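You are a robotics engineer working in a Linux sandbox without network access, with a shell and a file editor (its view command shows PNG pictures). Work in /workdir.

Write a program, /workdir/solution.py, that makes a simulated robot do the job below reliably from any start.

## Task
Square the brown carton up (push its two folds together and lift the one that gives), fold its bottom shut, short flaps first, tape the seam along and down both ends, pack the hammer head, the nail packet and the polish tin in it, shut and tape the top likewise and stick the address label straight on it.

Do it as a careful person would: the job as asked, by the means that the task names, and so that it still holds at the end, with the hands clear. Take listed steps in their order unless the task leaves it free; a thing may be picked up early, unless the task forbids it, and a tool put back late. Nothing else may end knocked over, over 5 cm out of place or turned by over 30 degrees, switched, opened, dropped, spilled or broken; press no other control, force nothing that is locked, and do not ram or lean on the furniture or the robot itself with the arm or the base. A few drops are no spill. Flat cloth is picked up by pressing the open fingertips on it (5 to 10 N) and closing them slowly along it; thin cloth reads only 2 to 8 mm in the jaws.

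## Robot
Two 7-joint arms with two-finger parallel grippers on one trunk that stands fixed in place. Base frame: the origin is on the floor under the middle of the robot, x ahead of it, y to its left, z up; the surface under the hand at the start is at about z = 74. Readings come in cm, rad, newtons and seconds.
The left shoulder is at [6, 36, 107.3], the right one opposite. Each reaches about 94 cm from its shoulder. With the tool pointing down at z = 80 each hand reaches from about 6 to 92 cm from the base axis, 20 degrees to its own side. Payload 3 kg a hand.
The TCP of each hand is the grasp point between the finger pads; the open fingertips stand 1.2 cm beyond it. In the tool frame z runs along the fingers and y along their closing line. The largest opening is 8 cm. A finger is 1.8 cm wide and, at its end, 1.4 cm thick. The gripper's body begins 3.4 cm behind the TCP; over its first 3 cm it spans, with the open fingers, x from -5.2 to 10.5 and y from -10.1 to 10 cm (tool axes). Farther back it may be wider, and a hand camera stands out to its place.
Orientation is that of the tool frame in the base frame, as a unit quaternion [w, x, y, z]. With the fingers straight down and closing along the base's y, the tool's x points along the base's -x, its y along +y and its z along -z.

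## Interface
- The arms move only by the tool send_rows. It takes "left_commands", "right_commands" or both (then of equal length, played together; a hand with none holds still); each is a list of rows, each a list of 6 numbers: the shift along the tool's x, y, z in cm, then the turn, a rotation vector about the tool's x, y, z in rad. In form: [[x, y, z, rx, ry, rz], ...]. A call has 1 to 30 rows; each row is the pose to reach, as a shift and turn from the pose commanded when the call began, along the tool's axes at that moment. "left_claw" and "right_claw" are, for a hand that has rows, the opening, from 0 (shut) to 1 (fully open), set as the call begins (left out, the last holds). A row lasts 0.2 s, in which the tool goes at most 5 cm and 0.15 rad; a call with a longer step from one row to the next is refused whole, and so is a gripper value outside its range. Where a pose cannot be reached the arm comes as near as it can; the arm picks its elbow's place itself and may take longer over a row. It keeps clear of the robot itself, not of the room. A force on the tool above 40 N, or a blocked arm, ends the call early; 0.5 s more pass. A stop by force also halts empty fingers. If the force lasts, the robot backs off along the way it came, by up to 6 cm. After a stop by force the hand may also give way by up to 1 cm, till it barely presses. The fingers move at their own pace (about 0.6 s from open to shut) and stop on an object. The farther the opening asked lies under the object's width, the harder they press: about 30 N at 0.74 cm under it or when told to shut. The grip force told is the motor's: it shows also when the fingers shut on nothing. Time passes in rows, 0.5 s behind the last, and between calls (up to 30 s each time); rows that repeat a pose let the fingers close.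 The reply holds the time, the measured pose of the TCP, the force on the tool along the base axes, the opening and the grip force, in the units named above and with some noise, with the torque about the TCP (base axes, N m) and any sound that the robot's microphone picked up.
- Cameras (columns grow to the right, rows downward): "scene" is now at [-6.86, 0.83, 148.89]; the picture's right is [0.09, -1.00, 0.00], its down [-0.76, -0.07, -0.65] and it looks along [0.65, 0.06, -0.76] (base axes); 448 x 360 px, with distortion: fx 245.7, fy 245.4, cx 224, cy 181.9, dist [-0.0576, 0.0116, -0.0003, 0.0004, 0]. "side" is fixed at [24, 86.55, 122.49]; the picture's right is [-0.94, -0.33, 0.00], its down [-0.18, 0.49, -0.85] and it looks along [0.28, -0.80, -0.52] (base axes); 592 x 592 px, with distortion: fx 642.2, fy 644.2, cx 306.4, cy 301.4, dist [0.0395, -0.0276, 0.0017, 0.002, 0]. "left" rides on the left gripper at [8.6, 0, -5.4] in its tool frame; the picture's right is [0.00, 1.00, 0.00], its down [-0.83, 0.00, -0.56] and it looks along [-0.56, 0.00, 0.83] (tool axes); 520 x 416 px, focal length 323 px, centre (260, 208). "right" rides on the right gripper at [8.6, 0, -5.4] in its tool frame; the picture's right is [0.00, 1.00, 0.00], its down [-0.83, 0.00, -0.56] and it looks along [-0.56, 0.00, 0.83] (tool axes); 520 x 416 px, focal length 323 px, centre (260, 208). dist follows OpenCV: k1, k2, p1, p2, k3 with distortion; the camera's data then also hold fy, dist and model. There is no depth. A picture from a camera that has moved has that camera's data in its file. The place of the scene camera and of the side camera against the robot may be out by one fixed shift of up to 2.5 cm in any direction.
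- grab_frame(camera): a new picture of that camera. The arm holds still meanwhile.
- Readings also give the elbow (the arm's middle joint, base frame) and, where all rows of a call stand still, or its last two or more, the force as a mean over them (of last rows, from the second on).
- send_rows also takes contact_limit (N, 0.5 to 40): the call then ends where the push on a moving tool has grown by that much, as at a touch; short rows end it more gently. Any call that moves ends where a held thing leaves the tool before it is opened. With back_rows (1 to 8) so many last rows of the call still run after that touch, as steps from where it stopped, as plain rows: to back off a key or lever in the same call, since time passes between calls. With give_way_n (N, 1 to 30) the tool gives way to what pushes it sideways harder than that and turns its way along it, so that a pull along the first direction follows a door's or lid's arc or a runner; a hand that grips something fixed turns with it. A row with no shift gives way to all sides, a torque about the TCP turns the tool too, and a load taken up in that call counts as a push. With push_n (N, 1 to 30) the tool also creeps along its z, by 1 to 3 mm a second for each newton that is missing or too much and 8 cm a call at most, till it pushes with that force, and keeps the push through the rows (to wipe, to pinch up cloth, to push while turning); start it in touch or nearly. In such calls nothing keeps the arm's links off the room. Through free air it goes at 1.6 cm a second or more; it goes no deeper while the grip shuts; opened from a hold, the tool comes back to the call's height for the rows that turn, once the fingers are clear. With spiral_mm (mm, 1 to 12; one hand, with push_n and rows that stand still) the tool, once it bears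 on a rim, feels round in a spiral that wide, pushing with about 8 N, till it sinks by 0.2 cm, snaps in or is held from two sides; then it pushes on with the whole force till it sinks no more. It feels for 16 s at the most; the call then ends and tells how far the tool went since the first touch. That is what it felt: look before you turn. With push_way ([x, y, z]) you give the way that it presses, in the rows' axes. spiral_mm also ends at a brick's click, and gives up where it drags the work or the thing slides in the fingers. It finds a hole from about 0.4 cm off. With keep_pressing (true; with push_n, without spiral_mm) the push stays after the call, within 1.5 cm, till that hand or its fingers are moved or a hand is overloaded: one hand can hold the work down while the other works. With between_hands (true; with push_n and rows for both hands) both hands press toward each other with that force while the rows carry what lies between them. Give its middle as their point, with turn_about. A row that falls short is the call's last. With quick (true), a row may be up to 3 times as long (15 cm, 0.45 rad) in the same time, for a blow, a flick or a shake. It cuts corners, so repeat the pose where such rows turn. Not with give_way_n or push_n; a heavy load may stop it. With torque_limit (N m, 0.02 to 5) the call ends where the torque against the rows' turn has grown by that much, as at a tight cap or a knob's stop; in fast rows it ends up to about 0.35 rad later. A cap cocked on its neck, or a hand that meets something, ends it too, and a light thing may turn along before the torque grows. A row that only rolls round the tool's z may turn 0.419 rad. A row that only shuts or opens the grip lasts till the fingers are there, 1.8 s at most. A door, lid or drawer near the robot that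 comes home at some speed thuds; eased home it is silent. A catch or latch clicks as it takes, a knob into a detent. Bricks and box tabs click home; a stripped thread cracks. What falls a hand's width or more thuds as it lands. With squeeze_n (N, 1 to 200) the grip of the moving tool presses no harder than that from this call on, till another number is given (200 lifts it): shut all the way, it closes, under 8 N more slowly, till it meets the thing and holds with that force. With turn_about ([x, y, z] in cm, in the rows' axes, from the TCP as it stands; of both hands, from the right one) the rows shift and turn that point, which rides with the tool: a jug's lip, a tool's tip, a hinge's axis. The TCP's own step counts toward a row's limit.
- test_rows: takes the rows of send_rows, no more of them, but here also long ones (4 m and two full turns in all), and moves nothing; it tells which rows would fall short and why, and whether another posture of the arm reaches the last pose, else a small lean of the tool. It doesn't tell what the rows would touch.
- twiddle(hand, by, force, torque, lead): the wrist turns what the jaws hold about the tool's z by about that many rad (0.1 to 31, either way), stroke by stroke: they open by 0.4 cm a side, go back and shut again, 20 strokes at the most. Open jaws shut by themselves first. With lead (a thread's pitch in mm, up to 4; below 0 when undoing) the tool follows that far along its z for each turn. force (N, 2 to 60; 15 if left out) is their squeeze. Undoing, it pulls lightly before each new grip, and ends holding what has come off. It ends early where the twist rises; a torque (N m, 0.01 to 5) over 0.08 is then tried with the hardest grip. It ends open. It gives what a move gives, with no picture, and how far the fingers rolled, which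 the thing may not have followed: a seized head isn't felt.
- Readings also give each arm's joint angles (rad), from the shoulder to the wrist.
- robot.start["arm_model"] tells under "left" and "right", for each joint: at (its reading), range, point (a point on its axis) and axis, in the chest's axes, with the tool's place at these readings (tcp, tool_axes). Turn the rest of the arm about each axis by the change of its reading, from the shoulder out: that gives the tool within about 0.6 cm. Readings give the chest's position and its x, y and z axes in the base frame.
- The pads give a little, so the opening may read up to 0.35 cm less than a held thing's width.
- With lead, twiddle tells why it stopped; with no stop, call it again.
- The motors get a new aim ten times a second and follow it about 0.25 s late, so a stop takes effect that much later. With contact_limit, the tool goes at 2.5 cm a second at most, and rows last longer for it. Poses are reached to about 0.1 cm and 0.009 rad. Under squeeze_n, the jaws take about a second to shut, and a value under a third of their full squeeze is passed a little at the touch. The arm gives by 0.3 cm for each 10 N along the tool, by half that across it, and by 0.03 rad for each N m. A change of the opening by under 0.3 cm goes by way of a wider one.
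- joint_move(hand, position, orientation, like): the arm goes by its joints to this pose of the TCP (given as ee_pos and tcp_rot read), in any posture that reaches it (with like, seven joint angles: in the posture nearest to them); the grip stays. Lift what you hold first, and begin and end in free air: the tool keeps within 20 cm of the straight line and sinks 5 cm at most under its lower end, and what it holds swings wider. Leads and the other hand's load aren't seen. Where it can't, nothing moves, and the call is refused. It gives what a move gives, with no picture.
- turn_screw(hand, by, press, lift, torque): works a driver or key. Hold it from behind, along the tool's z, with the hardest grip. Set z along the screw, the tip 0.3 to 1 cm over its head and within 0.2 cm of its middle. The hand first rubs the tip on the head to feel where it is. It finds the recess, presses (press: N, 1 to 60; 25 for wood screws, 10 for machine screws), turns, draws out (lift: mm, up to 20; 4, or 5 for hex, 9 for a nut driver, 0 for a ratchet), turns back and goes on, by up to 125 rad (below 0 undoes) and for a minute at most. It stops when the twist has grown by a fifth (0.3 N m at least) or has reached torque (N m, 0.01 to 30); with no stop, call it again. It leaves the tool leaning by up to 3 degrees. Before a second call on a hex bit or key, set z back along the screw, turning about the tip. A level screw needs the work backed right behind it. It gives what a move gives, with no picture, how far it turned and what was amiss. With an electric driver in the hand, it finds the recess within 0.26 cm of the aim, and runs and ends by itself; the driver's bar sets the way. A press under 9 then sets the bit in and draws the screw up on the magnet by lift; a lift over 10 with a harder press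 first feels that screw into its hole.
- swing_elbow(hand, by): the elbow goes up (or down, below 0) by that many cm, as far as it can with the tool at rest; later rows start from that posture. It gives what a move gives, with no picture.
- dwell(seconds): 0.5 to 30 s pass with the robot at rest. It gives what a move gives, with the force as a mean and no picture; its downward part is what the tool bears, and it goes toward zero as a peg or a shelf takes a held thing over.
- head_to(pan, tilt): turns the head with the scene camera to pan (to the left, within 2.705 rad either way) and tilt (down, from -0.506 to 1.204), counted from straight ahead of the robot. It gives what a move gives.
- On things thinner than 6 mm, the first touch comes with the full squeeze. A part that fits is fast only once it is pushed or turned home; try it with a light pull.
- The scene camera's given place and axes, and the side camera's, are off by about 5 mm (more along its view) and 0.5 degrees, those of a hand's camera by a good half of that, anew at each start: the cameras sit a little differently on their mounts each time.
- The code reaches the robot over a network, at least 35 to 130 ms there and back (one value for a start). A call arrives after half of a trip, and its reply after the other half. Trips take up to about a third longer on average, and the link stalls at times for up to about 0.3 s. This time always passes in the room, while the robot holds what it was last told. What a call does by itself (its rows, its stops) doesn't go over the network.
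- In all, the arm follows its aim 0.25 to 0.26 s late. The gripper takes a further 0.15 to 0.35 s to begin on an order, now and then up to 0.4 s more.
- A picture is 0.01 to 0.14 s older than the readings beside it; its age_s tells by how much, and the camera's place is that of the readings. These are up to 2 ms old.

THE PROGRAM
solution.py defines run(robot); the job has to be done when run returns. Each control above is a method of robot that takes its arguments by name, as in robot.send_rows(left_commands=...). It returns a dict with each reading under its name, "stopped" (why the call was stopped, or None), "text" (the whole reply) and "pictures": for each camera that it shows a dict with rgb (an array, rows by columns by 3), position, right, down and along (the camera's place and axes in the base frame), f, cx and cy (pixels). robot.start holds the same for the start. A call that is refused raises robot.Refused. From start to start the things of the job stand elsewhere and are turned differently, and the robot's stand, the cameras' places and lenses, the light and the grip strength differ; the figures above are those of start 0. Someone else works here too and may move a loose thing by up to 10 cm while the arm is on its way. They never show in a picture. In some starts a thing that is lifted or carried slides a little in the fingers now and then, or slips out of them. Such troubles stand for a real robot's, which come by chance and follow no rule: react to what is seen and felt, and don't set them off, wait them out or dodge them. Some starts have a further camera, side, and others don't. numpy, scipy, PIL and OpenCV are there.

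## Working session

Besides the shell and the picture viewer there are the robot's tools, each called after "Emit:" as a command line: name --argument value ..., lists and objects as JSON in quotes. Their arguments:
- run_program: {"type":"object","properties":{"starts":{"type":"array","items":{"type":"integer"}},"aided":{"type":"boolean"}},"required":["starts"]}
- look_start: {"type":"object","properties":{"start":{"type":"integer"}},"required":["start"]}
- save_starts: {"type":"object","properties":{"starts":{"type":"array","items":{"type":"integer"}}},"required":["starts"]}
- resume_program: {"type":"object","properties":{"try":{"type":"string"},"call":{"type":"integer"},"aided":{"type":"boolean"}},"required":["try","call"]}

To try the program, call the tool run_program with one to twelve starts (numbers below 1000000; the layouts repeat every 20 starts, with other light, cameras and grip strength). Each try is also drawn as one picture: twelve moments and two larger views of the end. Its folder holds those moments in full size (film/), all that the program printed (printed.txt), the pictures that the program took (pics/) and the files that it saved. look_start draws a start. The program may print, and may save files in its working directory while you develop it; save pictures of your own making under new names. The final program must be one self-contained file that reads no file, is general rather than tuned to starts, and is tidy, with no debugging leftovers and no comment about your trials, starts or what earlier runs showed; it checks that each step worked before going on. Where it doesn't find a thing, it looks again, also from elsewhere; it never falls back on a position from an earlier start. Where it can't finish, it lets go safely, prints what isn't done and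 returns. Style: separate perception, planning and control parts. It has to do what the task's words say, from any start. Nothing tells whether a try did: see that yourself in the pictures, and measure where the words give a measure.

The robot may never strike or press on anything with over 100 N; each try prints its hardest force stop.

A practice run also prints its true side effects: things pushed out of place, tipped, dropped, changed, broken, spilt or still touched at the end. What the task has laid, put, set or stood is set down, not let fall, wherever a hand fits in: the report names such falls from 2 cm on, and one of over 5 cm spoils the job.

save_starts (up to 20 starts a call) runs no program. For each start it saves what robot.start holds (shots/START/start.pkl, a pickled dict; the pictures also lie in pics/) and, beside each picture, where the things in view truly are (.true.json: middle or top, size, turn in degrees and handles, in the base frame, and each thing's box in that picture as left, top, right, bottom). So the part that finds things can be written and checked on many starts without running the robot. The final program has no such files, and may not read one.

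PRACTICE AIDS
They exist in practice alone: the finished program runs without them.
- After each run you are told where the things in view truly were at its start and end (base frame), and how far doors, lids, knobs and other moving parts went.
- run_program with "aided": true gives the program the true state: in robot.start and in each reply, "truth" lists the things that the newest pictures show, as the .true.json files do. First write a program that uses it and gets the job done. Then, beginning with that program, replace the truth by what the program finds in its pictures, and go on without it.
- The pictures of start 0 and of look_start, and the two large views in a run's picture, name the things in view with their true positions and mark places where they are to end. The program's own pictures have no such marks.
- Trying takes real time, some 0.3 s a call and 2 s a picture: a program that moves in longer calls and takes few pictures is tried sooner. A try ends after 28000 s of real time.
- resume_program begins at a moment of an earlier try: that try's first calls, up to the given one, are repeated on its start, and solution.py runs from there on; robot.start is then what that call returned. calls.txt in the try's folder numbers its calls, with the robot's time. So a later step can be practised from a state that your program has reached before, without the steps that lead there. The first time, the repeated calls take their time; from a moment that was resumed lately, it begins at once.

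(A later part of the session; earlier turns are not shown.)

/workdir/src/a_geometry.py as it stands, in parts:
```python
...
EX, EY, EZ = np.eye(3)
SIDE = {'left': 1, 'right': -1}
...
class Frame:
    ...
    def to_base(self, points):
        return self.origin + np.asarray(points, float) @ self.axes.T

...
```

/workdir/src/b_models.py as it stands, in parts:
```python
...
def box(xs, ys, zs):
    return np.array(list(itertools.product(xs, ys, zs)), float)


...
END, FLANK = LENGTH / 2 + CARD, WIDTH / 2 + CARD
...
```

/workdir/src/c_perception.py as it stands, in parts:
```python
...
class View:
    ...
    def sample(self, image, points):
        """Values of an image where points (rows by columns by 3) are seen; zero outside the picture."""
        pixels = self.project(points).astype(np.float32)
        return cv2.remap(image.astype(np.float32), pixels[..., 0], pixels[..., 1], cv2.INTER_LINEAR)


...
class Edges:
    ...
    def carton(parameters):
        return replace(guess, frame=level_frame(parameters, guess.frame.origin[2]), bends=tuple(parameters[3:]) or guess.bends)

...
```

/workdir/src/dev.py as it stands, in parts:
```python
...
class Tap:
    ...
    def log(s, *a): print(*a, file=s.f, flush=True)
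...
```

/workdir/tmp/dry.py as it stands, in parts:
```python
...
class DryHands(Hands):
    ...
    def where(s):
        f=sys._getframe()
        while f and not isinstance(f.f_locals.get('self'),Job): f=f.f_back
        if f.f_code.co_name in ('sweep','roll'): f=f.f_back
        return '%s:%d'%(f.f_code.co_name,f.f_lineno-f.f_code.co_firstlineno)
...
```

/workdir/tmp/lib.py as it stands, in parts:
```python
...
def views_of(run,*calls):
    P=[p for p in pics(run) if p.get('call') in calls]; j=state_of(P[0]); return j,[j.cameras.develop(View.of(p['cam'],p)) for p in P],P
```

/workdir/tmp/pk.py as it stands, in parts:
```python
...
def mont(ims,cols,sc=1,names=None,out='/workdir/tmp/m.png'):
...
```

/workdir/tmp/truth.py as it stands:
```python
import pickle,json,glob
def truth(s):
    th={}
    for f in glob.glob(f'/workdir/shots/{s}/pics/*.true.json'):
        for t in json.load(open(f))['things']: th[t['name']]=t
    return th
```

```bash
cd /workdir; cat tmp/m4.py; cat tmp/lib.py; cat tmp/pk.py; cat tmp/lg.sh; ls runs | tail -40 | tr '\n' ' '
```

```text
exec(open('/workdir/tmp/lib.py').read())
for r in sorted(glob.glob('/workdir/runs/06[0467]_*')):
    if not os.path.exists(r+'/log.txt'): continue
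    run=r.split('/')[-1]; log=open(r+'/log.txt').read().split('\n'); seen=set()
    for a,b in zip(log,log[1:]):
        if 'NOTE tape' in b and (key:=(a.split()[1],b.split()[2])) not in seen:
            seen.add(key); c=int(a.split()[0]); j,V,P=views_of(run,c); v=V[0]; F=j.carton.frame; top=j.carton.stance.top; end=SIDE[v.hand]
            ys=np.array([-4.4,-3.6,-1.6,-.8,0,.8,1.6,3.6,4.4]); o=''
            for s in (box(end*np.arange(1,9.6,1.),(0,),(top,)),box((end*END,),(0,),top-np.arange(.6,4.1,.6))):
                pts=F.to_base(s[:,None]+np.outer(ys,EY)); ok=v.sample(v.valid,pts)>.99
                for w in ((1,1,0),):
                    W=np.where(ok,v.sample(v.tint@w,pts),np.nan); o+=' | '+' '.join('%3.0f'%(100*x) for x in np.nanmedian(W[:,2:7],1)-np.nanmean(W[:,[0,1,7,8]],1))
            print(run,key[0],key[1][0],b.split()[3:],o)
import sys,time,pickle,glob,os; sys.path.insert(0,'/workdir/tmp')
from pk import *
from truth import truth
exec(''.join(open(f).read() for f in sorted(glob.glob('/workdir/src/[a-f]_*.py'))))
np.set_printoptions(precision=2,suppress=True,linewidth=200)
def prep(P,n=8):
    V=[View.of(p['cam'],p) for p in P]; C=Cameras(V[:n],74.0); return [C.develop(v) for v in V]
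def draw(v,parts,im=None,col=(0,255,0)):
    im=v.rgb.copy() if im is None else im
    c,_=cv2.findContours(silhouette(v,parts),cv2.RETR_LIST,cv2.CHAIN_APPROX_NONE); cv2.drawContours(im,c,-1,col,1); return im
def fs(f): return 'None' if f is None else '(%.1f,%.1f,%.1f)'%(*f.origin[:2],f.yaw)
_d=open('/workdir/src/dev.py').read(); exec(_d[_d.index('THINGS ='):_d.index('def fs')]); exec(_d[_d.index('def unpack_state'):_d.index('class DevHands')])
class _J: pass
def state_of(p):
    j=_J(); unpack_state(j,p['state']); return j
def views_of(run,*calls):
    P=[p for p in pics(run) if p.get('call') in calls]; j=state_of(P[0]); return j,[j.cameras.develop(View.of(p['cam'],p)) for p in P],P
import pickle,glob,cv2,numpy as np,sys,json,os
def load(f):
    d=json.load(open(f[:-4]+'.json')); d={k:np.array(v) if isinstance(v,list) else v for k,v in d.items()}; d['rgb']=cv2.imread(f)[...,::-1].copy(); d['name']=f; d['cam']=f[:-4].split('_')[-1]; return d
def pics(run):
    """hand-camera pictures of a run in order; with stage/truth when the harness saved them"""
    r=glob.glob('/workdir/runs/%s*'%run)[0]
    P=[load(f) for f in sorted(glob.glob(r+'/pics/*.png'),key=lambda f:(int(f.split('/')[-1].split('_')[0]),f)) if 'left' in f or 'right' in f]
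    if os.path.exists(r+'/shots.pkl'):
        M=pickle.load(open(r+'/shots.pkl','rb'))
        for p,m in zip(P[::-1],M[::-1]): p.update(m)
    return P
def mont(ims,cols,sc=1,names=None,out='/workdir/tmp/m.png'):
    h=max(i.shape[0] for i in ims); w=max(i.shape[1] for i in ims); T=[]
    for k,i in enumerate(ims):
        t=np.zeros((h,w,3),np.uint8); t[:i.shape[0],:i.shape[1]]=i[...,::-1] if i.ndim==3 else i[...,None]
        t=cv2.resize(t,None,fx=sc,fy=sc,interpolation=cv2.INTER_CUBIC if sc>1 else cv2.INTER_AREA)
        if names: cv2.putText(t,names[k],(3,14),0,0.45,(0,255,255),1)
        T.append(t)
    while len(T)%cols: T.append(T[0]*0)
    cv2.imwrite(out,np.vstack([np.hstack(T[i:i+cols]) for i in range(0,len(T),cols)]))
def show(P,cols,sc): mont([p['rgb'] for p in P],cols,sc,['%s %s %s'%(p['name'].split('/')[-3][:3],p.get('call',p['name'].split('/')[-1][:-4]),p.get('stage','')) for p in P])
#!/bin/bash
# lg.sh RUN_start from-step [to-step]
awk -v a="$2" -v b="${3:-99}" '/^== /{f=($2>=a && $2<=b)} f' /workdir/runs/$1/log.txt | grep -v ' picture ' | sed -E "s/stopped in row [0-9]+ \(([a-z])[a-z]+ hand\): the force on the tool changed[^[]*(\[[^]]*\])?/TOUCH/; s/the force on the tool passed its limit/FORCE/; s/ \(the readings are from after.*//; s/ send / /; s/  +/ /g; s/heard: //" | cut -c1-${W:-170}
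057_start55 058_start38 059_start61 059_start64 059_start67 059_start70 059_start72 059_start73 060_start80 060_start81 060_start84 060_start86 060_start87 060_start90 060_start91 060_start92 060_start93 060_start95 060_start96 060_start99 061_start81 062_start28 062_start80 062_start95 063_start80 064_start80 065_start80 066_start80 067_start101 067_start102 067_start104 067_start107 067_start109 067_start110 067_start111 067_start112 067_start113 067_start114 067_start115 067_start119 
```

```bash
cd /workdir; cat > tmp/m6.py <<'E'
exec(open('/workdir/tmp/lib.py').read())
# rectified strips (seam + leg) of every end view
ims=[];names=[]
for r in sorted(glob.glob('/workdir/runs/06[07]_*')):
    if not os.path.exists(r+'/log.txt'): continue
    run=r.split('/')[-1]; log=open(r+'/log.txt').read().split('\n'); seen=set()
    for a,b in zip(log,log[1:]):
        if 'NOTE tape' in b and (key:=(a.split()[1],b.split()[2])) not in seen:
            seen.add(key); c=int(a.split()[0]); j,V,P=views_of(run,c); v=V[0]; F=j.carton.frame; top=j.carton.stance.top; end=SIDE[v.hand]
            if v.hand!='left': continue
            ys=np.arange(-7,7,.125)
            s=np.vstack([box(end*np.arange(-2,END,.125),(0,),(top,)),box((end*END,),(0,),top-np.arange(0,6,.125))])
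            pts=F.to_base(s[:,None]+np.outer(ys,EY))
            ims.append(v.sample(v.rgb,pts).astype(np.uint8)); names.append(run[1:3]+'_'+run[9:]+key[0])
mont(ims,10,1.3,names)
E
python tmp/m6.py
```

```text
(no output)
```

View /workdir/tmp/m.png

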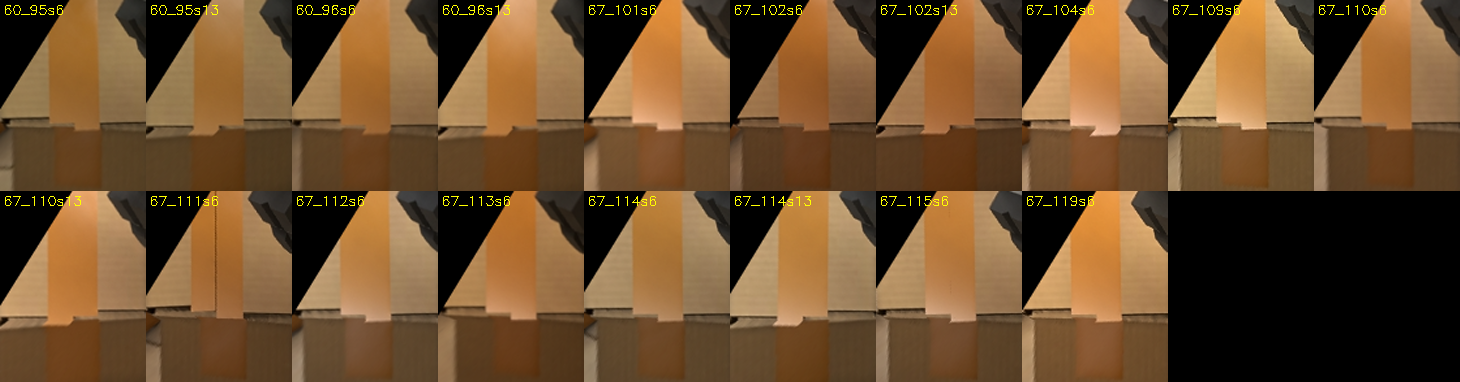

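```bash
cd /workdir; cat > tmp/m7.py <<'E'
exec(open('/workdir/tmp/lib.py').read())
for r in sorted(glob.glob('/workdir/runs/0[56][04567]_*')):
    if not os.path.exists(r+'/log.txt'): continue
    run=r.split('/')[-1]; log=open(r+'/log.txt').read().split('\n'); seen=set()
    if run[:3] not in ('057','060','067','064','066'): continue
    for a,b in zip(log,log[1:]):
        if 'NOTE tape' in b and (key:=(a.split()[1],b.split()[2])) not in seen:
            seen.add(key); c=int(a.split()[0]); j,V,P=views_of(run,c); v=V[0]; F=j.carton.frame; top=j.carton.stance.top; end=SIDE[v.hand]
            if v.hand=='right' and float(b.split()[4])>0.8: continue
            o=''
            for s in (box(end*np.arange(4,9.6,1.1),(0,),(top,)),box((end*END,),(0,),top-np.arange(.6,4.1,.8)),box((end*END,),(0,),top-np.arange(5,5.1,.8))):
                pts=F.to_base(s[:,None]+np.outer([-4.2,-3.4,-1.5,-.8,.8,1.5,3.4,4.2],EY)); ok=v.sample(v.valid,pts)>.99
                T=np.where(ok[...,None],v.sample(v.tint,pts),np.nan); D=T[:,2:6].mean(1)-T[:,[0,1,6,7]].mean(1)
                o+=' | '+' '.join('%2.0f,%3.0f,%3.0f '%tuple(100*x) for x in D)
            print(run[1:3],run[9:],key[0],key[1][0],o)
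E
python tmp/m7.py
```

```text
60 95 s6 l  | nan,nan,nan  20, 43,-26  20, 40,-25  19, 34,-21  18, 29,-16  15, 23, 16  | 13, 15, -0  13, 15, -2  14, 18, -4  14, 19, -5  14, 19, -4  | 14, 23, -7 
60 95 s13 l  | nan,nan,nan  19, 37,-21  19, 38,-21  18, 34,-17  17, 30,-14  13, 19, 24  | 16, 24,  4  16, 25, -4  16, 26, -5  16, 30, -8  17, 34,-10  | 18, 39,-13 
60 96 s6 l  | 20, 43,-25  21, 44,-27  20, 42,-25  20, 38,-23  18, 35,-21  15, 25, 13  | 13, 14,  9  13, 12, -0  14, 19, -4  15, 20, -4  14, 18, -3  | 15, 24, -7 
60 96 s13 l  | nan,nan,nan  19, 38,-22  20, 40,-24  19, 38,-20  18, 36,-19  16, 29,  9  | 17, 28, -1  16, 26, -4  16, 27, -5  16, 33, -8  17, 35,-11  | 17, 38,-13 
66 80 s6 l  | nan,nan,nan  nan,nan,nan  18, 33,-20  16, 26,-15  15, 19, -9  11, 14, 17  | 14, 14,  1  14, 16, -2  13, 18, -3  15, 20, -7   2,  3, -1  |  0,  0,  1 
67 101 s6 l  | nan,nan,nan  nan,nan,nan  14, 18, -9  11,  9, -1   7,  1,  8   2, -6, 41  | 12, 11,  3  10,  5,  5  10,  5,  5  11,  7,  4  11, 10,  2  | 12, 17, -3 
67 102 s6 l  | nan,nan,nan  nan,nan,nan  19, 35,-22  18, 30,-17  16, 24,-11  14, 18, 17  | 12, 11,  2  11,  8,  1  12,  8,  2  12, 13, -1  15, 18, -5  | 16, 26,-10 
67 102 s13 l  | nan,nan,nan  nan,nan,nan  18, 36,-18  17, 30,-13  15, 25,-12  11, 13, 30  | 18, 26, -4  16, 26, -6  16, 28, -7  17, 33,-11  17, 35,-12  | 18, 40,-15 
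67 104 s6 l  | 18, 32,-19  16, 27,-16  15, 19,-11  12, 11, -2   8,  2,  7  -0,-12, 52  |  7,  0, 27  12, 11,  1  12, 10,  2  12, 10,  2  13, 12,  1  | 14, 18, -2 
67 109 s6 l  | nan,nan,nan  16, 28,-15  15, 22,-10  12, 13, -4   9,  5,  4   5, -1, 35  | 12,  7,  3  12,  9,  1  13, 13, -1  13, 17, -3  14, 20, -5  | 15, 24, -9 
67 110 s6 l  | nan,nan,nan  20, 41,-24  19, 40,-22  19, 36,-21  18, 32,-18  16, 27,  2  | 15, 22, -5  15, 19, -4  14, 20, -4  14, 23, -5  15, 23, -6  | 14, 24, -8 
67 110 s13 l  | nan,nan,nan  20, 41,-22  20, 40,-22  19, 37,-18  18, 35,-18  15, 26, 16  | 18, 32, -8  17, 28, -7  16, 28, -7  15, 28, -8  16, 27, -7  | 16, 30, -8 
67 111 s6 l  | nan,nan,nan  19, 35,-22  18, 31,-20  16, 24,-15  14, 18, -9   9, 10, 21  | 12, 10,  4  11,  7,  5  11,  5,  6  11,  8,  4  13, 14,  0  | 14, 22, -7 
67 112 s6 l  | nan,nan,nan  nan,nan,nan  15, 23,-13  13, 15, -5  10,  7,  2   5, -2, 45  |  8, -1, 13   8, -2, 11   9,  1,  9   9,  3,  8  11,  5,  6  | 13, 16, -2 
67 113 s6 l  | nan,nan,nan  nan,nan,nan  14, 19, -9  11, 10, -1   7,  2,  7   3, -5, 33  | 12, 11,  2  12,  9,  2  11, 12,  2  12, 14,  1  13, 17, -0  | 11, 18, -4 
67 114 s6 l  | nan,nan,nan  18, 34,-21  16, 30,-16  15, 23,-12  12, 16, -4   9,  8, 23  | 12, 12,  3  13, 12,  0  12, 12,  1  13, 16, -1  14, 19, -3  | 14, 22, -7 
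67 114 s13 l  | nan,nan,nan  18, 34,-17  16, 29,-14  14, 23, -8  12, 17, -5   7,  4, 37  | 13, 17, 12  16, 27, -5  16, 27, -6  16, 29, -9  17, 33,-10  | 18, 38,-14 
67 115 s6 l  | nan,nan,nan  17, 25,-16  15, 19,-10  12, 10, -2   8,  3,  7   2, -5, 49  |  8, -0, 12   8, -2, 10   8, -1, 11   9,  2,  9  10,  7,  5  | 13, 16, -2 
67 119 s6 l  | nan,nan,nan  18, 33,-21  16, 27,-15  14, 20,-10  12, 12, -3   7,  3, 34  |  8,  0, 12   9, -2, 11   9, -1, 11   9, -0, 10  10,  2,  9  | 12, 10,  2 
```

```bash
cd /workdir; W=190 tmp/lg.sh 067_start113 6 6 | head -120; cat tmp/post.py; cat tmp/m5.py
```

```text
== 6 shut and tape the bottom site (44.0,9.0,12.5)
93 s6 L[1.9 12.3 25.1] F[0.8 -0.2 0.1] T0.05 w0.96 R[ 7.4 -12.7 24.8] F[-0.1 -0.5 0.8] T0.05 w1.00 
94 s6 L[2. 11. 21.7] F[0.2 -0.4 -0.1] T0.02 w0.96 R[ 7.5 -11. 21.7] F[-0.5 -0.4 0. ] T0.02 w1.00 
95 s6 c L[2.1 3.3 19.2] F[-0.3 0.1 7. ] T0.10 w0.96 R[7.7 -3.5 19.4] F[1.3 -1.4 7.4] T0.04 w0.96 
96 s6 L[2.1 3.4 18.2] F[1.6 -3.8 7.2] T0.09 w0.95 R[7.6 -3.4 18.2] F[2. 4. 7.] T0.14 w0.96 
97 s6 dwel L[2.1 3.4 18.2] F[1.3 -2.8 6.4] T0.05 w0.95 R[7.6 -3.4 18.2] F[1.4 3.7 5.9] T0.07 w0.97 
98 s6 p L[2.1 3.4 18.2] F[1. -1.4 6. ] T0.06 w0.96 R[7.6 -3.4 17.8] F[-0.3 1.9 10.2] T0.08 w0.97 
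99 s6 L[2. 10.2 25. ] F[0.7 -0.2 -0.2] T0.04 w0.96 R[7.6 -3.6 17.8] F[-0.7 0.2 14. ] T0.06 w0.98 
100 s6 L[-7. 5.6 25.3] F[0.1 0.3 -0.3] T0.03 w6.40 R[7.6 -3.7 17.8] F[-1.1 -0.5 11.3] T0.07 w0.98 
 near: hands 1.8 fixed 11.6
101 s6 L[-6.9 -0.1 18.2] F[-0.6 -2. 5.7] T0.17 w6.40 R[7.6 -3.5 17.8] F[-1.7 1.3 12.4] T0.09 w0.98 
 near: hands 1.9 fixed 11.6
102 s6 p L[-6.9 -0.2 17.7] F[0.3 -0.3 14.5] T0.25 w6.39 R[7.6 -3.6 17.8] F[-2.5 -0.7 12.9] T0.02 w0.98 
 near: hands 2.6 fixed 12.8
103 s6 L[-6.9 -0.3 17.6] F[-2.6 0.5 16.6] T0.26 w6.39 R[10.4 -11.5 25.5] F[0.2 -0.8 0.1] T0.03 w0.98 
104 s6 L[-6.9 -0.3 17.7] F[-2.1 0.1 15.6] T0.26 w6.39 R[ 8.4 -17.5 32.6] F[0.7 0.7 -0.3] T0.04 w7.97 
 carton (44.2,7.8,15.7) [90 90 90] true (43.8,8.1,13.3) bbf=90 btf=0 bw=93 fbf=90 ftf=-0 lbf=95 ltf=0 lw=87 rbf=96 rtf=0 rw=87
106 s6 L[-7. 0.9 17.7] F[-2.2 0.3 16.2] T0.30 w6.40 R[-10. -44.6 18.9] F[0.4 -1.1 0.6] T0.02 w7.97 
 found tape gun (50.1,-35.0,13.8) [([49.9, -35.0], 14.0, 0)]
108 s6 L[-7. 1. 17.7] F[-2.2 -1.1 16.4] T0.31 w6.40 R[-9.8 -44.5 6.5] F[-0.1 0.1 0.4] T0.02 w4.57 
109 s6 c L[-7. 1. 17.7] F[-1.9 -0.5 17.1] T0.27 w6.40 R[-10.1 -44.3 2.2] F[-0.7 0.1 -0.1] T0.03 w4.57 
110 s6 L[-7. 1. 17.7] F[-1. -1.1 16.1] T0.24 w6.40 R[-10.2 -44.3 2.2] F[-3.8 1.9 9. ] T0.55 w2.20 
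111 s6 L[-7. 1. 17.7] F[-0.7 1.5 16.6] T0.26 w6.39 R[-10.4 -35.6 29.3] F[0.7 -0.3 -4. ] T0.30 w2.21 
112 s6 L[-6.9 1. 17.6] F[-1.9 0.6 15.6] T0.29 w6.40 R[16.2 0.9 30. ] F[-0.8 0.4 -3.6] T0.09 w2.21 
113 s6 c L[-6.9 1. 17.6] F[-1.2 -0.6 17.9] T0.31 w6.40 R[14.4 0.7 30.1] F[1.3 -0.7 -3.9] T0.11 w2.21 TOUCH
114 s6 L[-6.9 1. 17.6] F[-3. 0.4 17.3] T0.27 w6.40 R[14. 0.7 30. ] F[5.9 0.3 -4.3] T0.92 w2.21 ['rip']
115 s6 L[-6.9 1. 17.6] F[-2.3 0.2 16.7] T0.27 w6.40 R[14.1 0.6 31.3] F[5. -0.9 -4.9] T0.85 w2.21 ['rip']
116 s6 L[-7. 1. 17.6] F[-2.6 -0.1 17.7] T0.27 w6.40 R[14. 0.7 32.6] F[5.4 -0.3 -5.1] T0.88 w2.21 
117 s6 L[-7. 1. 17.6] F[-2.7 0.8 17.3] T0.30 w6.40 R[14.1 0.7 33.8] F[5. -1.3 -4.5] T0.76 w2.21 ['rip']
118 s6 L[-6.9 1. 17.6] F[-1.5 -0.6 15.4] T0.26 w6.40 R[11.9 0.8 36.5] F[-0.4 0.4 -3.6] T0.13 w2.17 ['rip']
119 s6 L[-6.9 1. 17.7] F[-2.6 -0.3 16.9] T0.28 w6.40 R[11.4 0.8 36.1] F[0.2 -0.4 -4.8] T0.11 w2.17 
120 s6 p L[-6.9 1. 17.6] F[-1.1 -0.2 15.9] T0.23 w6.40 R[11.4 0.8 35.9] F[0.7 0. 2.9] T0.13 w2.17 
121 s6 p L[-6.9 1. 17.6] F[-1.2 -1. 16.3] T0.26 w6.40 R[9.5 0.8 35.9] F[0.3 -0.9 2.7] T0.18 w2.17 ['rip']
 near: hands 1.5 fixed 20.4
122 s6 p L[-6.9 1. 17.6] F[-1.9 0.1 16.9] T0.28 w6.40 R[6.9 0.8 35.9] F[0.4 0.5 4. ] T0.15 w2.17 ['rip']
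 near: hands 1.2 fixed 8.5
123 s6 L[-0. 6. 17.8] F[-0.9 -0.4 -0.3] T0.03 w6.43 R[7. 0.8 35.9] F[0.2 -0.7 4.1] T0.23 w2.17 
124 s6 p L[0. 6. 17.7] F[-1.9 0.3 16.6] T0.23 w6.43 R[6.9 0.8 35.9] F[0.8 -0.6 4.5] T0.26 w2.17 
125 s6 p L[0. 6. 17.7] F[-3.7 0.9 16.5] T0.18 w6.43 R[-5.9 0.8 35.7] F[-0.5 -0.2 4.2] T0.21 w2.17 ['rip, rip, rip, rip, rip']
126 s6 p L[0. 6. 17.7] F[-1.9 -0.2 17.3] T0.20 w6.43 R[-20. 0.8 32.2] F[0.9 0.3 3.1] T0.63 w2.17 ['rip, rip, rip']
127 s6 p L[0. 6. 17.7] F[-2.2 -0.4 16.7] T0.19 w6.42 R[-20.4 0.7 32. ] F[-0.5 -0.2 1.8] T0.60 w2.17 
128 s6 L[0. 6. 17.7] F[-2.9 0.5 16.6] T0.21 w6.42 R[-28. 0.8 25.3] F[-0.4 0.5 -5.2] T0.30 w2.17 LIM[-1.3 0.6 2.2 3. 2.4 0.8 -1.2] ['rip']
129 s6 L[0. 6. 17.7] F[-1.7 -0.5 17.4] T0.18 w6.42 R[-28.2 0.7 25. ] F[0.4 -0.3 -4.3] T0.27 w2.17 LIM[-1.3 0.6 2.2 3. 2.4 0.8 -1.3] 
130 s6 c L[0. 6. 17.7] F[-2.1 -0.5 17.2] T0.21 w6.42 R[-27.4 0.8 25. ] F[-0.2 0.9 -4.2] T0.30 w2.17 LIM[-1.3 0.6 2.2 3. 2.4 0.8 -1.2] TOUCH
131 s6 L[0.1 6. 17.7] F[-1.2 -0.8 16.3] T0.19 w6.42 R[-27.2 0.7 24.6] F[-5.1 0.2 -4.8] T0.78 w2.17 LIM[-1.3 0.6 2.1 3. 2.4 0.8 -1.2] ['rip']
132 s6 L[0.1 6. 17.7] F[-1.1 0.1 16.9] T0.17 w6.42 R[-27.3 0.7 25.4] F[-4.2 0.5 -5.2] T0.77 w2.17 LIM[-1.3 0.6 2.2 3. 2.4 0.8 -1.2] 
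133 s6 L[0.1 6. 17.7] F[-2.1 -0.4 15.6] T0.20 w6.42 R[-27.3 0.8 23.7] F[-4.1 -0.2 -3.2] T0.57 w2.17 LIM[-1.2 0.5 2.1 3. 2.4 0.9 -1.2] ['rip']
134 s6 L[0.1 6. 17.7] F[-0.9 -0.5 16.8] T0.19 w6.42 R[-27.2 0.7 23.7] F[-5. 0.3 -3. ] T0.70 w2.19 LIM[-1.2 0.5 2.1 3. 2.4 0.9 -1.2] 
135 s6 L[0.1 6. 17.7] F[-0.9 0.1 17.1] T0.24 w6.42 R[-27.2 0.8 21.9] F[-4.4 0.4 -4.2] T0.70 w2.19 LIM[-1.2 0.4 2. 3. 2.4 1. -1.2] ['rip']
136 s6 L[0.1 6. 17.7] F[-0.2 0.3 15.5] T0.20 w6.42 R[-24.5 0.7 26. ] F[-3.4 -0.1 -4.3] T0.73 w2.19 ['rip']
137 s6 L[0.1 6. 17.7] F[-0.3 0.2 16.7] T0.15 w6.42 R[-22. 0.8 28.1] F[-4.1 -0.7 -4.3] T0.78 w2.19 
138 s6 L[0.1 6. 17.7] F[-0.5 0.8 16.3] T0.22 w6.42 R[-21. 0.8 28.8] F[-3.5 0.1 -5.1] T0.72 w2.19 ['snap']
139 s6 L[0.1 6. 17.7] F[-0. 0.7 15.9] T0.16 w6.41 R[0.8 -3.2 38.4] F[1.1 0.1 -4. ] T0.15 w2.20 
140 s6 L[0.1 6. 17.7] F[-0.6 0.8 16.1] T0.17 w6.41 R[-10.5 -35.3 4.3] F[0.4 -0.4 -4.3] T0.30 w2.20 
141 s6 c L[0.1 6. 17.7] F[0.2 0.1 16.4] T0.20 w6.41 R[-10.5 -35.4 2.4] F[0.2 -0.3 -3.9] T0.31 w2.20 TOUCH
142 s6 L[0.1 6. 17.7] F[0.5 -0.7 16.7] T0.21 w6.41 R[-10.5 -35.4 2.4] F[0. -0.2 0. ] T0.03 w3.20 
143 s6 L[0.1 6. 17.7] F[0.7 0.7 16.7] T0.16 w6.40 R[-10.4 -35.3 16.5] F[-0.2 0.1 -0.1] T0.04 w3.20 
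144 s6 L[0.1 6. 17.7] F[-1. 0.3 17.6] T0.19 w6.40 R[-10.2 -35.3 19.2] F[0.6 -0.2 0. ] T0.05 w8.02 
 found tape gun (47.4,-26.7,10.5) [([47.3, -26.7], 10.0, 0)]
146 s6 L[-0.1 8.1 21.2] F[-0.1 0. 0.3] T0.01 w6.44 
147 s6 L[1.6 16.6 32.8] F[0.4 -0. 0.5] T0.01 w8.00 R[ 7.2 -17.4 32.7] F[-0.4 -1. -0.1] T0.05 w8.02 
148 s6 join L[1.6 16.5 32.8] F[0.5 0.3 0.1] T0.05 w8.00 R[ 7.1 -17.3 32.8] F[-0.4 0.5 -0.5] T0.01 w8.02 
 carton (44.1,8.4,15.9) [90 90 90] true (43.8,8.3,13.7) bbf=90 btf=1 bw=93 fbf=90 ftf=0 lbf=95 ltf=0 lw=87 rbf=96 rtf=0 rw=87
151 s6 L[17.2 10.8 28.2] F[-0.2 0.2 0.4] T0.04 w8.00 R[-16.4 -9.5 30.1] F[-0.5 -0.5 0.5] T0.02 w8.02 
 NOTE tape left 0.85 1.0
 TROUBLE the tape does not run along the seam and down both ends ['shut_and_tape', 'check']
153 s6 L[16.7 10. 32. ] F[-0.7 0.4 0.3] T0.05 w8.00 R[-16.4 -9.6 34.2] F[-0.3 1. -0.8] T0.05 w8.02 
154 s6 L[1.9 16.1 32.8] F[0.5 -0.1 -0.8] T0.05 w8.00 R[ 6.8 -18. 32.9] F[-0. -0.4 0. ] T0.04 w8.02 
155 s6 join L[1.9 16.1 32.8] F[0.3 -0.1 0.3] T0.02 w8.00 R[ 6.8 -17.9 32.9] F[-0.3 0.6 0.3] T0.01 w8.02 
 carton (44.1,8.4,16.0) [73. 57. 88.] true (43.8,8.3,13.7) bbf=90 btf=1 bw=93 fbf=90 ftf=0 lbf=95 ltf=0 lw=87 rbf=96 rtf=0 rw=87
158 s6 L[1.8 12.2 25. ] F[0.8 -0.6 0. ] T0.03 w0.94 R[ 7.4 -12.4 25. ] F[0.7 0.4 0.1] T0.04 w0.97 
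159 s6 L[2.1 10.8 22. ] F[0.8 -0.4 0. ] T0.04 w0.94 R[ 7.7 -11. 21.6] F[0.4 -1.1 0.2] T0.04 w0.97 
160 s6 c L[2. 3.3 19. ] F[0.7 -0.2 -0.2] T0.01 w0.94 R[7.5 -3.7 19. ] F[0.4 0.1 0.1] T0.01 w0.97 
161 s6 L[2. 3.5 17.9] F[0.3 0.3 0.2] T0.02 w0.94 R[7.6 -3.8 17.9] F[-0.3 0.1 0.9] T0.02 w0.97 
162 s6 dwel L[2. 3.5 17.9] F[-0.2 0.1 0.2] T0.04 w0.94 R[7.6 -3.8 17.9] F[-0.4 0.3 0.5] T0.02 w0.97 
163 s6 p R[7.6 -3.8 17.8] F[-1.3 -0.3 12.3] T0.09 w0.97 
164 s6 L[1.9 10.2 24.8] F[0. -0.3 -0.6] T0.05 w0.94 R[7.6 -3.8 17.8] F[-1.3 -0.1 10.9] T0.08 w0.97 
165 s6 L[-7. 5.6 25.4] F[-0. 0.3 -0.2] T0.02 w6.42 R[7.6 -3.8 17.8] F[-0.3 -0.7 11.7] T0.05 w0.97 
 near: hands 1.8 fixed 11.6
166 s6 L[-7. 0. 18.1] F[0.5 -0. 0.8] T0.02 w6.42 R[7.6 -3.8 17.8] F[-2.2 -0.1 11.6] T0.03 w0.97 
 near: hands 1.9 fixed 11.6
167 s6 p L[-7. -0.1 17.6] F[-1.2 3.1 17.6] T0.31 w6.42 R[7.6 -3.9 17.8] F[-1.4 -2.2 12.1] T0.06 w0.97 
 near: hands 2.5 fixed 12.0
168 s6 L[-7. -0.3 17.6] F[-2. 0. 16.5] T0.24 w6.42 R[10.6 -11.8 25.4] F[-0.2 -1.1 -0.8] T0.05 w0.97 
169 s6 L[-7. -0.2 17.6] F[-2.2 1.4 17.9] T0.27 w6.42 R[ 6.8 -17.8 32.6] F[0.7 0.5 0.2] T0.05 w8.00 
170 s6 join L[-7. -0.2 17.6] F[-2.3 0.1 17.2] T0.26 w6.42 R[ 6.9 -17.7 32.7] F[0. 1.2 0.7] T0.04 w8.00 
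 carton (44.0,8.1,16.1) [90 90 90] true (43.9,8.2,13.4) bbf=90 btf=-1 bw=93 fbf=90 ftf=2 lbf=95 ltf=0 lw=87 rbf=96 rtf=0 rw=87
172 s6 L[-6.8 -0. 17.6] F[-1.9 0. 17. ] T0.25 w6.42 R[-10.5 -35.8 19.3] F[0.5 -0.1 0. ] T0.02 w8.00 
 found tape gun (47.4,-26.7,10.4) [([47.3, -26.7], 10.0, 0)]
174 s6 L[-6.8 -0. 17.6] F[-1.5 0.3 18.7] T0.23 w6.42 R[-10.7 -35.7 6.7] F[0.3 0.7 0.2] T0.00 w4.64 
175 s6 c L[-6.8 0. 17.6] F[-1.4 0.8 18.2] T0.23 w6.42 R[-10.6 -35.7 2.2] F[-0.2 0.6 0.2] T0.04 w4.64 
176 s6 L[-6.8 -0. 17.6] F[-0.2 1.2 16.6] T0.23 w6.42 R[-10.6 -35.8 2.1] F[-0.2 -0.2 -0.3] T0.16 w2.18 
177 s6 L[-6.8 -0. 17.6] F[-0.4 0.6 16.3] T0.24 w6.42 R[-10.5 -35.7 29.4] F[0.5 -0.4 -3.9] T0.26 w2.18 
178 s6 L[-6.8 0. 17.6] F[-1.4 1. 17.6] T0.21 w6.42 R[16.2 0.7 30.2] F[-0.1 0.8 -4. ] T0.13 w2.18 
179 s6 c L[-6.8 -0. 17.6] F[-2.3 1.1 17.3] T0.22 w6.42 R[14.7 0.7 30. ] F[1.6 0.3 -4.5] T0.09 w2.18 TOUCH
180 s6 L[-6.8 -0. 17.6] F[-2.2 1.1 17.4] T0.22 w6.42 R[14.2 0.7 30.1] F[5.5 -1.2 -3.2] T0.89 w2.20 ['rip']
181 s6 L[-6.8 -0. 17.6] F[-2.4 0.8 18.3] T0.20 w6.42 R[14.3 0.7 31.3] F[4. 0. -4.3] T0.77 w2.22 ['rip']
182 s6 L[-6.8 -0. 17.6] F[-1.8 1.9 18.1] T0.21 w6.42 R[14.3 0.6 32.5] F[4.4 -0.2 -3.5] T0.78 w2.22 
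183 s6 L[-6.8 -0. 17.6] F[-1.8 1.3 17.8] T0.24 w6.42 R[14.2 0.7 33.7] F[4.4 -0.6 -4.2] T0.73 w2.22 ['rip']
184 s6 L[-6.8 -0. 17.6] F[-1.3 -0.2 18.2] T0.22 w6.42 R[12. 0.7 36.3] F[-0.2 -0.1 -5.1] T0.13 w2.19 
185 s6 L[-6.8 -0. 17.6] F[-2.9 0.3 17.1] T0.20 w6.42 R[11.5 0.8 36.1] F[-0.5 0.1 -3.8] T0.15 w2.19 
186 s6 p L[-6.8 -0. 17.6] F[-1.1 0.6 17.9] T0.23 w6.42 R[11.5 0.7 35.9] F[-1.1 -0.9 4.1] T0.24 w2.19 ['rip']
187 s6 p L[-6.8 -0. 17.6] F[-1.1 -0.5 16.2] T0.22 w6.42 R[9.4 0.7 35.9] F[1. 0.6 3.1] T0.12 w2.19 ['rip']
 near: hands 1.0 fixed 20.6
188 s6 p L[-6.8 -0. 17.6] F[-2. -0.1 17.1] T0.21 w6.42 R[6.9 0.7 35.9] F[0.4 -0.8 3. ] T0.09 w2.19 ['rip']
 near: hands 1.0 fixed 8.5
189 s6 L[0. 6.2 18. ] F[-0.2 0.2 -0.8] T0.02 w6.42 R[6.9 0.7 35.9] F[0.1 0.6 3.5] T0.20 w2.19 
190 s6 p L[0. 6.1 17.7] F[-2.6 1. 18.7] T0.15 w6.41 R[6.8 0.7 35.9] F[1.1 -0. 2.9] T0.16 w2.19 
191 s6 p L[0. 6.1 17.7] F[-2.8 0.1 17.5] T0.13 w6.41 R[-6. 0.7 35.7] F[1.3 1.6 5.5] T0.31 w2.19 ['rip, rip, rip, rip, rip']
192 s6 p L[0. 6.1 17.7] F[-2.6 -0.2 18. ] T0.19 w6.41 R[-20.3 0.7 31.9] F[0.8 -0.6 3.5] T0.64 w2.19 LIM[-0.8 1.4 1.7 3. 0.3 -0.5 0.6] ['rip, rip, rip, rip']
193 s6 p L[0. 6.2 17.7] F[-2.1 0.3 17.7] T0.10 w6.41 R[-20.2 0.7 32. ] F[-0.3 0.4 3.4] T0.43 w2.19 LIM[-0.9 1.4 1.7 3. 0.3 -0.5 0.6] 
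194 s6 L[0. 6.1 17.7] F[-2.8 -0.3 17.4] T0.12 w6.41 R[-21.9 0.7 32. ] F[-1.1 0.2 -2. ] T0.22 w2.19 LIM[-0.8 1.6 1.8 3. 0.6 -0.6 0.4] ['right hand out of reach, approached as far as the arm c
195 s6 L[0. 6.1 17.7] F[-1.7 0.1 17.6] T0.18 w6.41 R[-22.2 0.7 31.8] F[-5.5 -0.4 3.5] T0.27 w2.19 LIM[-0.8 1.6 1.8 3. 0.6 -0.6 0.4] ['right hand out of reach, approached as far as the arm ca
 TROUBLE an arm fell short ['run_gun', 'tape_near_end', 'roll', 'go', 'move', 'move']
196 s6 L[0. 6.2 17.7] F[-2. 0.7 16.6] T0.13 w6.41 R[-22.2 0.8 31.9] F[-0.4 -0.3 -2.4] T0.27 w2.19 LIM[-0.8 1.6 1.8 3. 0.6 -0.6 0.4] ['right hand out of reach, approached as far as the arm ca
197 s6 L[0. 6.2 17.7] F[-2.6 0.5 18.7] T0.17 w6.41 R[-24. 1.3 40.7] F[-0.3 0.6 -4. ] T0.25 w2.19 LIM[-0.8 1.4 2.2 3. 0.8 -0.5 0.6] ['snap']
198 s6 L[0.1 6.1 17.7] F[-3.1 0.9 18.3] T0.17 w6.42 R[-10.5 -35.5 4.8] F[-0.2 -0.3 -3.3] T0.26 w2.19 
199 s6 c L[0.1 6.2 17.7] F[-3.4 -0. 18.6] T0.15 w6.42 R[-10.2 -35.4 2.2] F[0.5 -0.4 -2.4] T0.25 w2.21 TOUCH
200 s6 L[0.1 6.1 17.7] F[-0.8 1.1 17.1] T0.13 w6.42 R[-10.2 -35.4 2.1] F[0. -0.2 2.8] T0.21 w3.19 
201 s6 L[0.1 6.1 17.7] F[1. -0.6 17.2] T0.13 w6.42 R[-10.1 -35.5 16. ] F[-0.8 -0.5 0.1] T0.04 w3.19 
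exec(open('/workdir/tmp/lib.py').read())
from arm import M,RG,CH,ik
AX={h:unit(np.array(M[h]['axis'])) for h in SIDE}; PT={h:np.array(M[h]['point']) for h in SIDE}
def fkj(h,q):
    m=M[h]; R=np.eye(3); t=np.zeros(3); pts=[]; ax=[]
    Rs=Rotation.from_rotvec(AX[h]*(q-m['at'])[:,None]).as_matrix()
    for i in range(7):
        p=PT[h][i]; pts.append(R@p+t+CH); ax.append(R@AX[h][i]); t=t+R@(p-Rs[i]@p); R=R@Rs[i]
    P=R@np.array(m['tcp'])+t+CH; pts=np.array(pts); ax=np.array(ax)
    return P,R@np.array(m['tool_axes']).T,np.vstack([np.cross(ax,P-pts).T,30*ax.T]),pts
def step(h,q,pose,n=4):
    for _ in range(n):
        P,R,J,pts=fkj(h,q); e=np.r_[pose[0]-P,30*Rotation.from_matrix(pose[1]@R.T).as_rotvec()]
        q=q+J.T@np.linalg.solve(J@J.T+1.0*np.eye(6),e)
    return q
def dense(way,st=2.0,sw=0.08):
    out=[way[0]]
    for a,b in zip(way,way[1:]):
        r=rotation_between(a[1],b[1]); n=int(max(np.linalg.norm(b[0]-a[0])/st,np.linalg.norm(r)/sw))+1
        out+=[(a[0]+(b[0]-a[0])*t,a[1]@Rotation.from_rotvec(r*t).as_matrix()) for t in np.linspace(0,1,n+1)[1:]]
    return out
def track(h,q,way):
    Q=[]
    for pose in dense(way): q=step(h,q,pose,2); Q.append(q)
    return np.array(Q)
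def margin(Q): return np.minimum(Q-RG[:,0],RG[:,1]-Q)
def swivel(h,q,d):
    P,R,J,pts=fkj(h,q)
    for _ in range(int(abs(d)/0.05)):
        J=fkj(h,q)[2]; n=np.linalg.svd(J)[2][-1]
        p0=fkj(h,q)[3]; e=fkj(h,q+1e-3*n)[3][3]-p0[3]; ax=unit(p0[5]-p0[1])
        s=np.sign(np.cross(ax,p0[3]-p0[1])@e); q=step(h,q+0.05*np.sign(d)*s*n,(P,R),2)
    return q
exec(open('/workdir/tmp/post.py').read())
def top(h,q):
    best=q
    for d in (0.05,-0.05):
        p=q
        for _ in range(60):
            n=swivel(h,p,d*1.01)
            if fkj(h,n)[3][3,2]<=fkj(h,p)[3][3,2]+1e-3 or margin(n).min()<0: break
            p=n
        if fkj(h,p)[3][3,2]>fkj(h,best)[3][3,2]: best=p
    return best
for site,gun in ((Frame(vec(43.6,8.5,74),16),(47.4,-26.6)),(Frame(vec(47.7,7.5,74),12),(47.4,-26.6)),(Frame(vec(50,3.9,74),5),(52.4,-26.6)),(Frame(vec(53,12.3,74),5),(57.4,-16.6))):
  for stance in (BOTTOM_UP,UPRIGHT):
    keys=taping_keys(stance); way=[site.pose(Seat().pose(*k)) for k in keys]
    L=lookout_frame(site).pose(lookout_poses()['right']); G=Frame(vec(*gun,74),10).pose(GUN_GRIP); over=overlooking(GUN,G,17)
    q0=ik('right',*L,Arm.EASY)[0]; up=(vec(*G[0][:2],74+stance.top+13),G[1])
    q=track('right',q0,[L]+travel_way('right',L,over,99)+[G,up])[-1]
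    print(fs(site),stance.top,'lifted',q.round(1))
    for at in ((),(0,),(2,),(4,),(5,),(2,4)):
        p=q; last=up; o=''; worst=(9,)
        for k,w in enumerate(way):
            Q=track('right',p,[last,w]); p=Q[-1]; last=w; m=margin(Q)
            if m.min()<worst[0]: worst=(m.min(),np.unravel_index(m.argmin(),m.shape)[1]+1,k)
            if k in at: p=top('right',p)
            if k in (2,4,5,6): o+=' %s%.0f'%(p.round(1),fkj('right',p)[3][3,2])
        print('   %-7s %.2f j%d k%d'%(at,*worst),o.replace('  ',' '))
```

```bash
cd /workdir; cat build.py; ls runs/067_start113; head -c 600 runs/067_start113/calls.txt; grep -c LIM runs/067_*/log.txt; grep -h "LIM" runs/067_start11[259]/log.txt | grep -o "LIM\[[^]]*\]" | uniq | head -40
```

```text
"""python build.py final | dev [tries=N] [last=K] [from=RUN:STEP]"""
import sys, glob, pickle
src = ''.join(open(f).read() for f in sorted(glob.glob('/workdir/src/[a-f]_*.py')))
if sys.argv[1] == 'dev':
    o = dict(a.split('=') for a in sys.argv[2:]); R = None
    if 'from' in o:
        run, step = o['from'].split(':'); R = pickle.load(open(glob.glob('/workdir/runs/%s*' % run)[0] + '/states.pkl', 'rb'))[int(step)]
        print('resume', glob.glob('/workdir/runs/%s*' % run)[0].split('/')[-1], 'call', R['call'])
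    src += '\nARM_MODEL = %r\n' % pickle.load(open('/workdir/shots/0/start.pkl', 'rb'))['arm_model']
    src += open('/workdir/src/dev.py').read() + '\nTRIES, LAST, RESUME, FILM = %s, %s, %r, %r\n' % (o.get('tries', 1), o.get('last', 99), R, (o.get('film', '').split(','), int(o.get('rows', 8)), o.get('cam', 'scene')))
open('/workdir/solution.py', 'w').write(src); compile(src, 'solution.py', 'exec')
calls.txt
film
film.png
log.txt
pics
printed.txt
shots.pkl
solution.py
states.pkl
1 2.4 s send_rows
2 2.4 s grab_frame
3 2.5 s grab_frame
4 4.3 s send_rows
5 4.3 s grab_frame
6 4.4 s grab_frame
7 7.3 s send_rows
8 7.4 s grab_frame
9 7.4 s grab_frame
10 10.4 s send_rows
11 10.5 s grab_frame
12 10.5 s grab_frame
13 41.8 s send_rows
14 41.8 s grab_frame
15 43.6 s send_rows
16 45.2 s send_rows
17 47.5 s send_rows
18 49.1 s send_rows
19 51.5 s send_rows
20 51.5 s grab_frame
21 63.4 s send_rows
22 63.4 s grab_frame
23 65.9 s send_rows
24 67.5 s send_rows
25 70.2 s send_rows
26 71.8 s send_rows
27 74.3 s send_rows
28 74.4 s grab_frame
29 79.6 s send_rows
30 79.7 s grab_frame
31 79runs/067_start101/log.txt:0
runs/067_start102/log.txt:0
runs/067_start104/log.txt:0
runs/067_start107/log.txt:0
runs/067_start109/log.txt:0
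runs/067_start110/log.txt:0
runs/067_start111/log.txt:9
runs/067_start112/log.txt:26
runs/067_start113/log.txt:31
runs/067_start114/log.txt:0
runs/067_start115/log.txt:49
runs/067_start119/log.txt:30
LIM[0.7 -0.4 0.5 3.  2.7 1.1 -0.8]
LIM[0.6 -0.3 0.5 3.  2.7 1.2 -0.9]
LIM[0.6 -0.2 0.5 3.  2.7 1.2 -0.9]
LIM[1.1 -0.4 -0.1 3.  2.5 1.1 -0.9]
LIM[1.1 -0.3 -0.1 3.  2.5 1.1 -0.9]
LIM[1.1 -0.4 -0.1 3.  2.5 1.1 -0.9]
LIM[1.1 -0.3 -0.1 3.  2.5 1.1 -1. ]
LIM[1.1 -0.2 -0.1 3.  2.5 1.2 -1. ]
LIM[1.2 -0.4 -0.2 3.  2.5 1. -1. ]
LIM[1.2 -0.3 -0.2 3.  2.5 1. -1. ]
LIM[1.2 -0.3 -0.2 3.  2.5 1.1 -0.9]
LIM[1.2 -0.4 -0.2 3.  2.5 1. -0.9]
LIM[1.2 -0.3 -0.2 3.  2.5 1.1 -1. ]
LIM[1.2 -0.2 -0.2 3.  2.5 1.2 -1. ]
LIM[-0.9 1.4 1.7 3.  0.2 -0.5 0.7]
LIM[-0.8 1.4 1.6 3.  0.1 -0.6 0.8]
LIM[-0.8 1.4 1.7 3.  0.1 -0.6 0.7]
LIM[-0.8 1.4 1.7 3.  0.2 -0.6 0.7]
LIM[-0.9 1.3 2.1 3.  0.5 -0.5 0.9]
LIM[-0.9 1.4 1.7 3.  0.2 -0.5 0.8]
LIM[-0.8 1.3 1.6 3.  0. -0.6 0.9]
LIM[-0.8 1.3 1.6 3. -0.1 -0.6 1. ]
LIM[-0.8 1.2 1.6 3. -0.2 -0.6 1. ]
LIM[-1.1 1.  1.9 3. -0.3 -0.5 1.6]
LIM[0.8 -0.4 0.2 3.  2.5 1.1 -0.8]
LIM[0.8 -0.4 0.2 3.  2.5 1.1 -0.9]
LIM[0.8 -0.3 0.2 3.  2.5 1.1 -0.9]
LIM[0.8 -0.3 0.2 3.  2.5 1.1 -0.8]
LIM[0.8 -0.3 0.2 3.  2.5 1.2 -0.8]
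LIM[0.8 -0.3 0.2 3.  2.5 1.1 -0.8]
LIM[0.8 -0.3 0.2 3.  2.4 1.1 -0.8]
LIM[0.8 -0.3 0.2 3.  2.5 1.2 -0.9]
LIM[0.7 -0.2 0.2 3.  2.5 1.2 -1. ]
LIM[0.7 -0.2 0.2 3.  2.5 1.3 -1. ]
LIM[0.7 -0.4 0.3 3.  2.5 1.2 -0.8]
LIM[0.7 -0.3 0.3 3.  2.5 1.2 -0.8]
LIM[0.7 -0.4 0.3 3.  2.5 1.1 -0.8]
LIM[0.7 -0.3 0.3 3.  2.5 1.1 -0.8]
LIM[0.7 -0.3 0.3 3.  2.5 1.2 -0.9]
LIM[0.7 -0.2 0.2 3.  2.5 1.2 -0.9]
```

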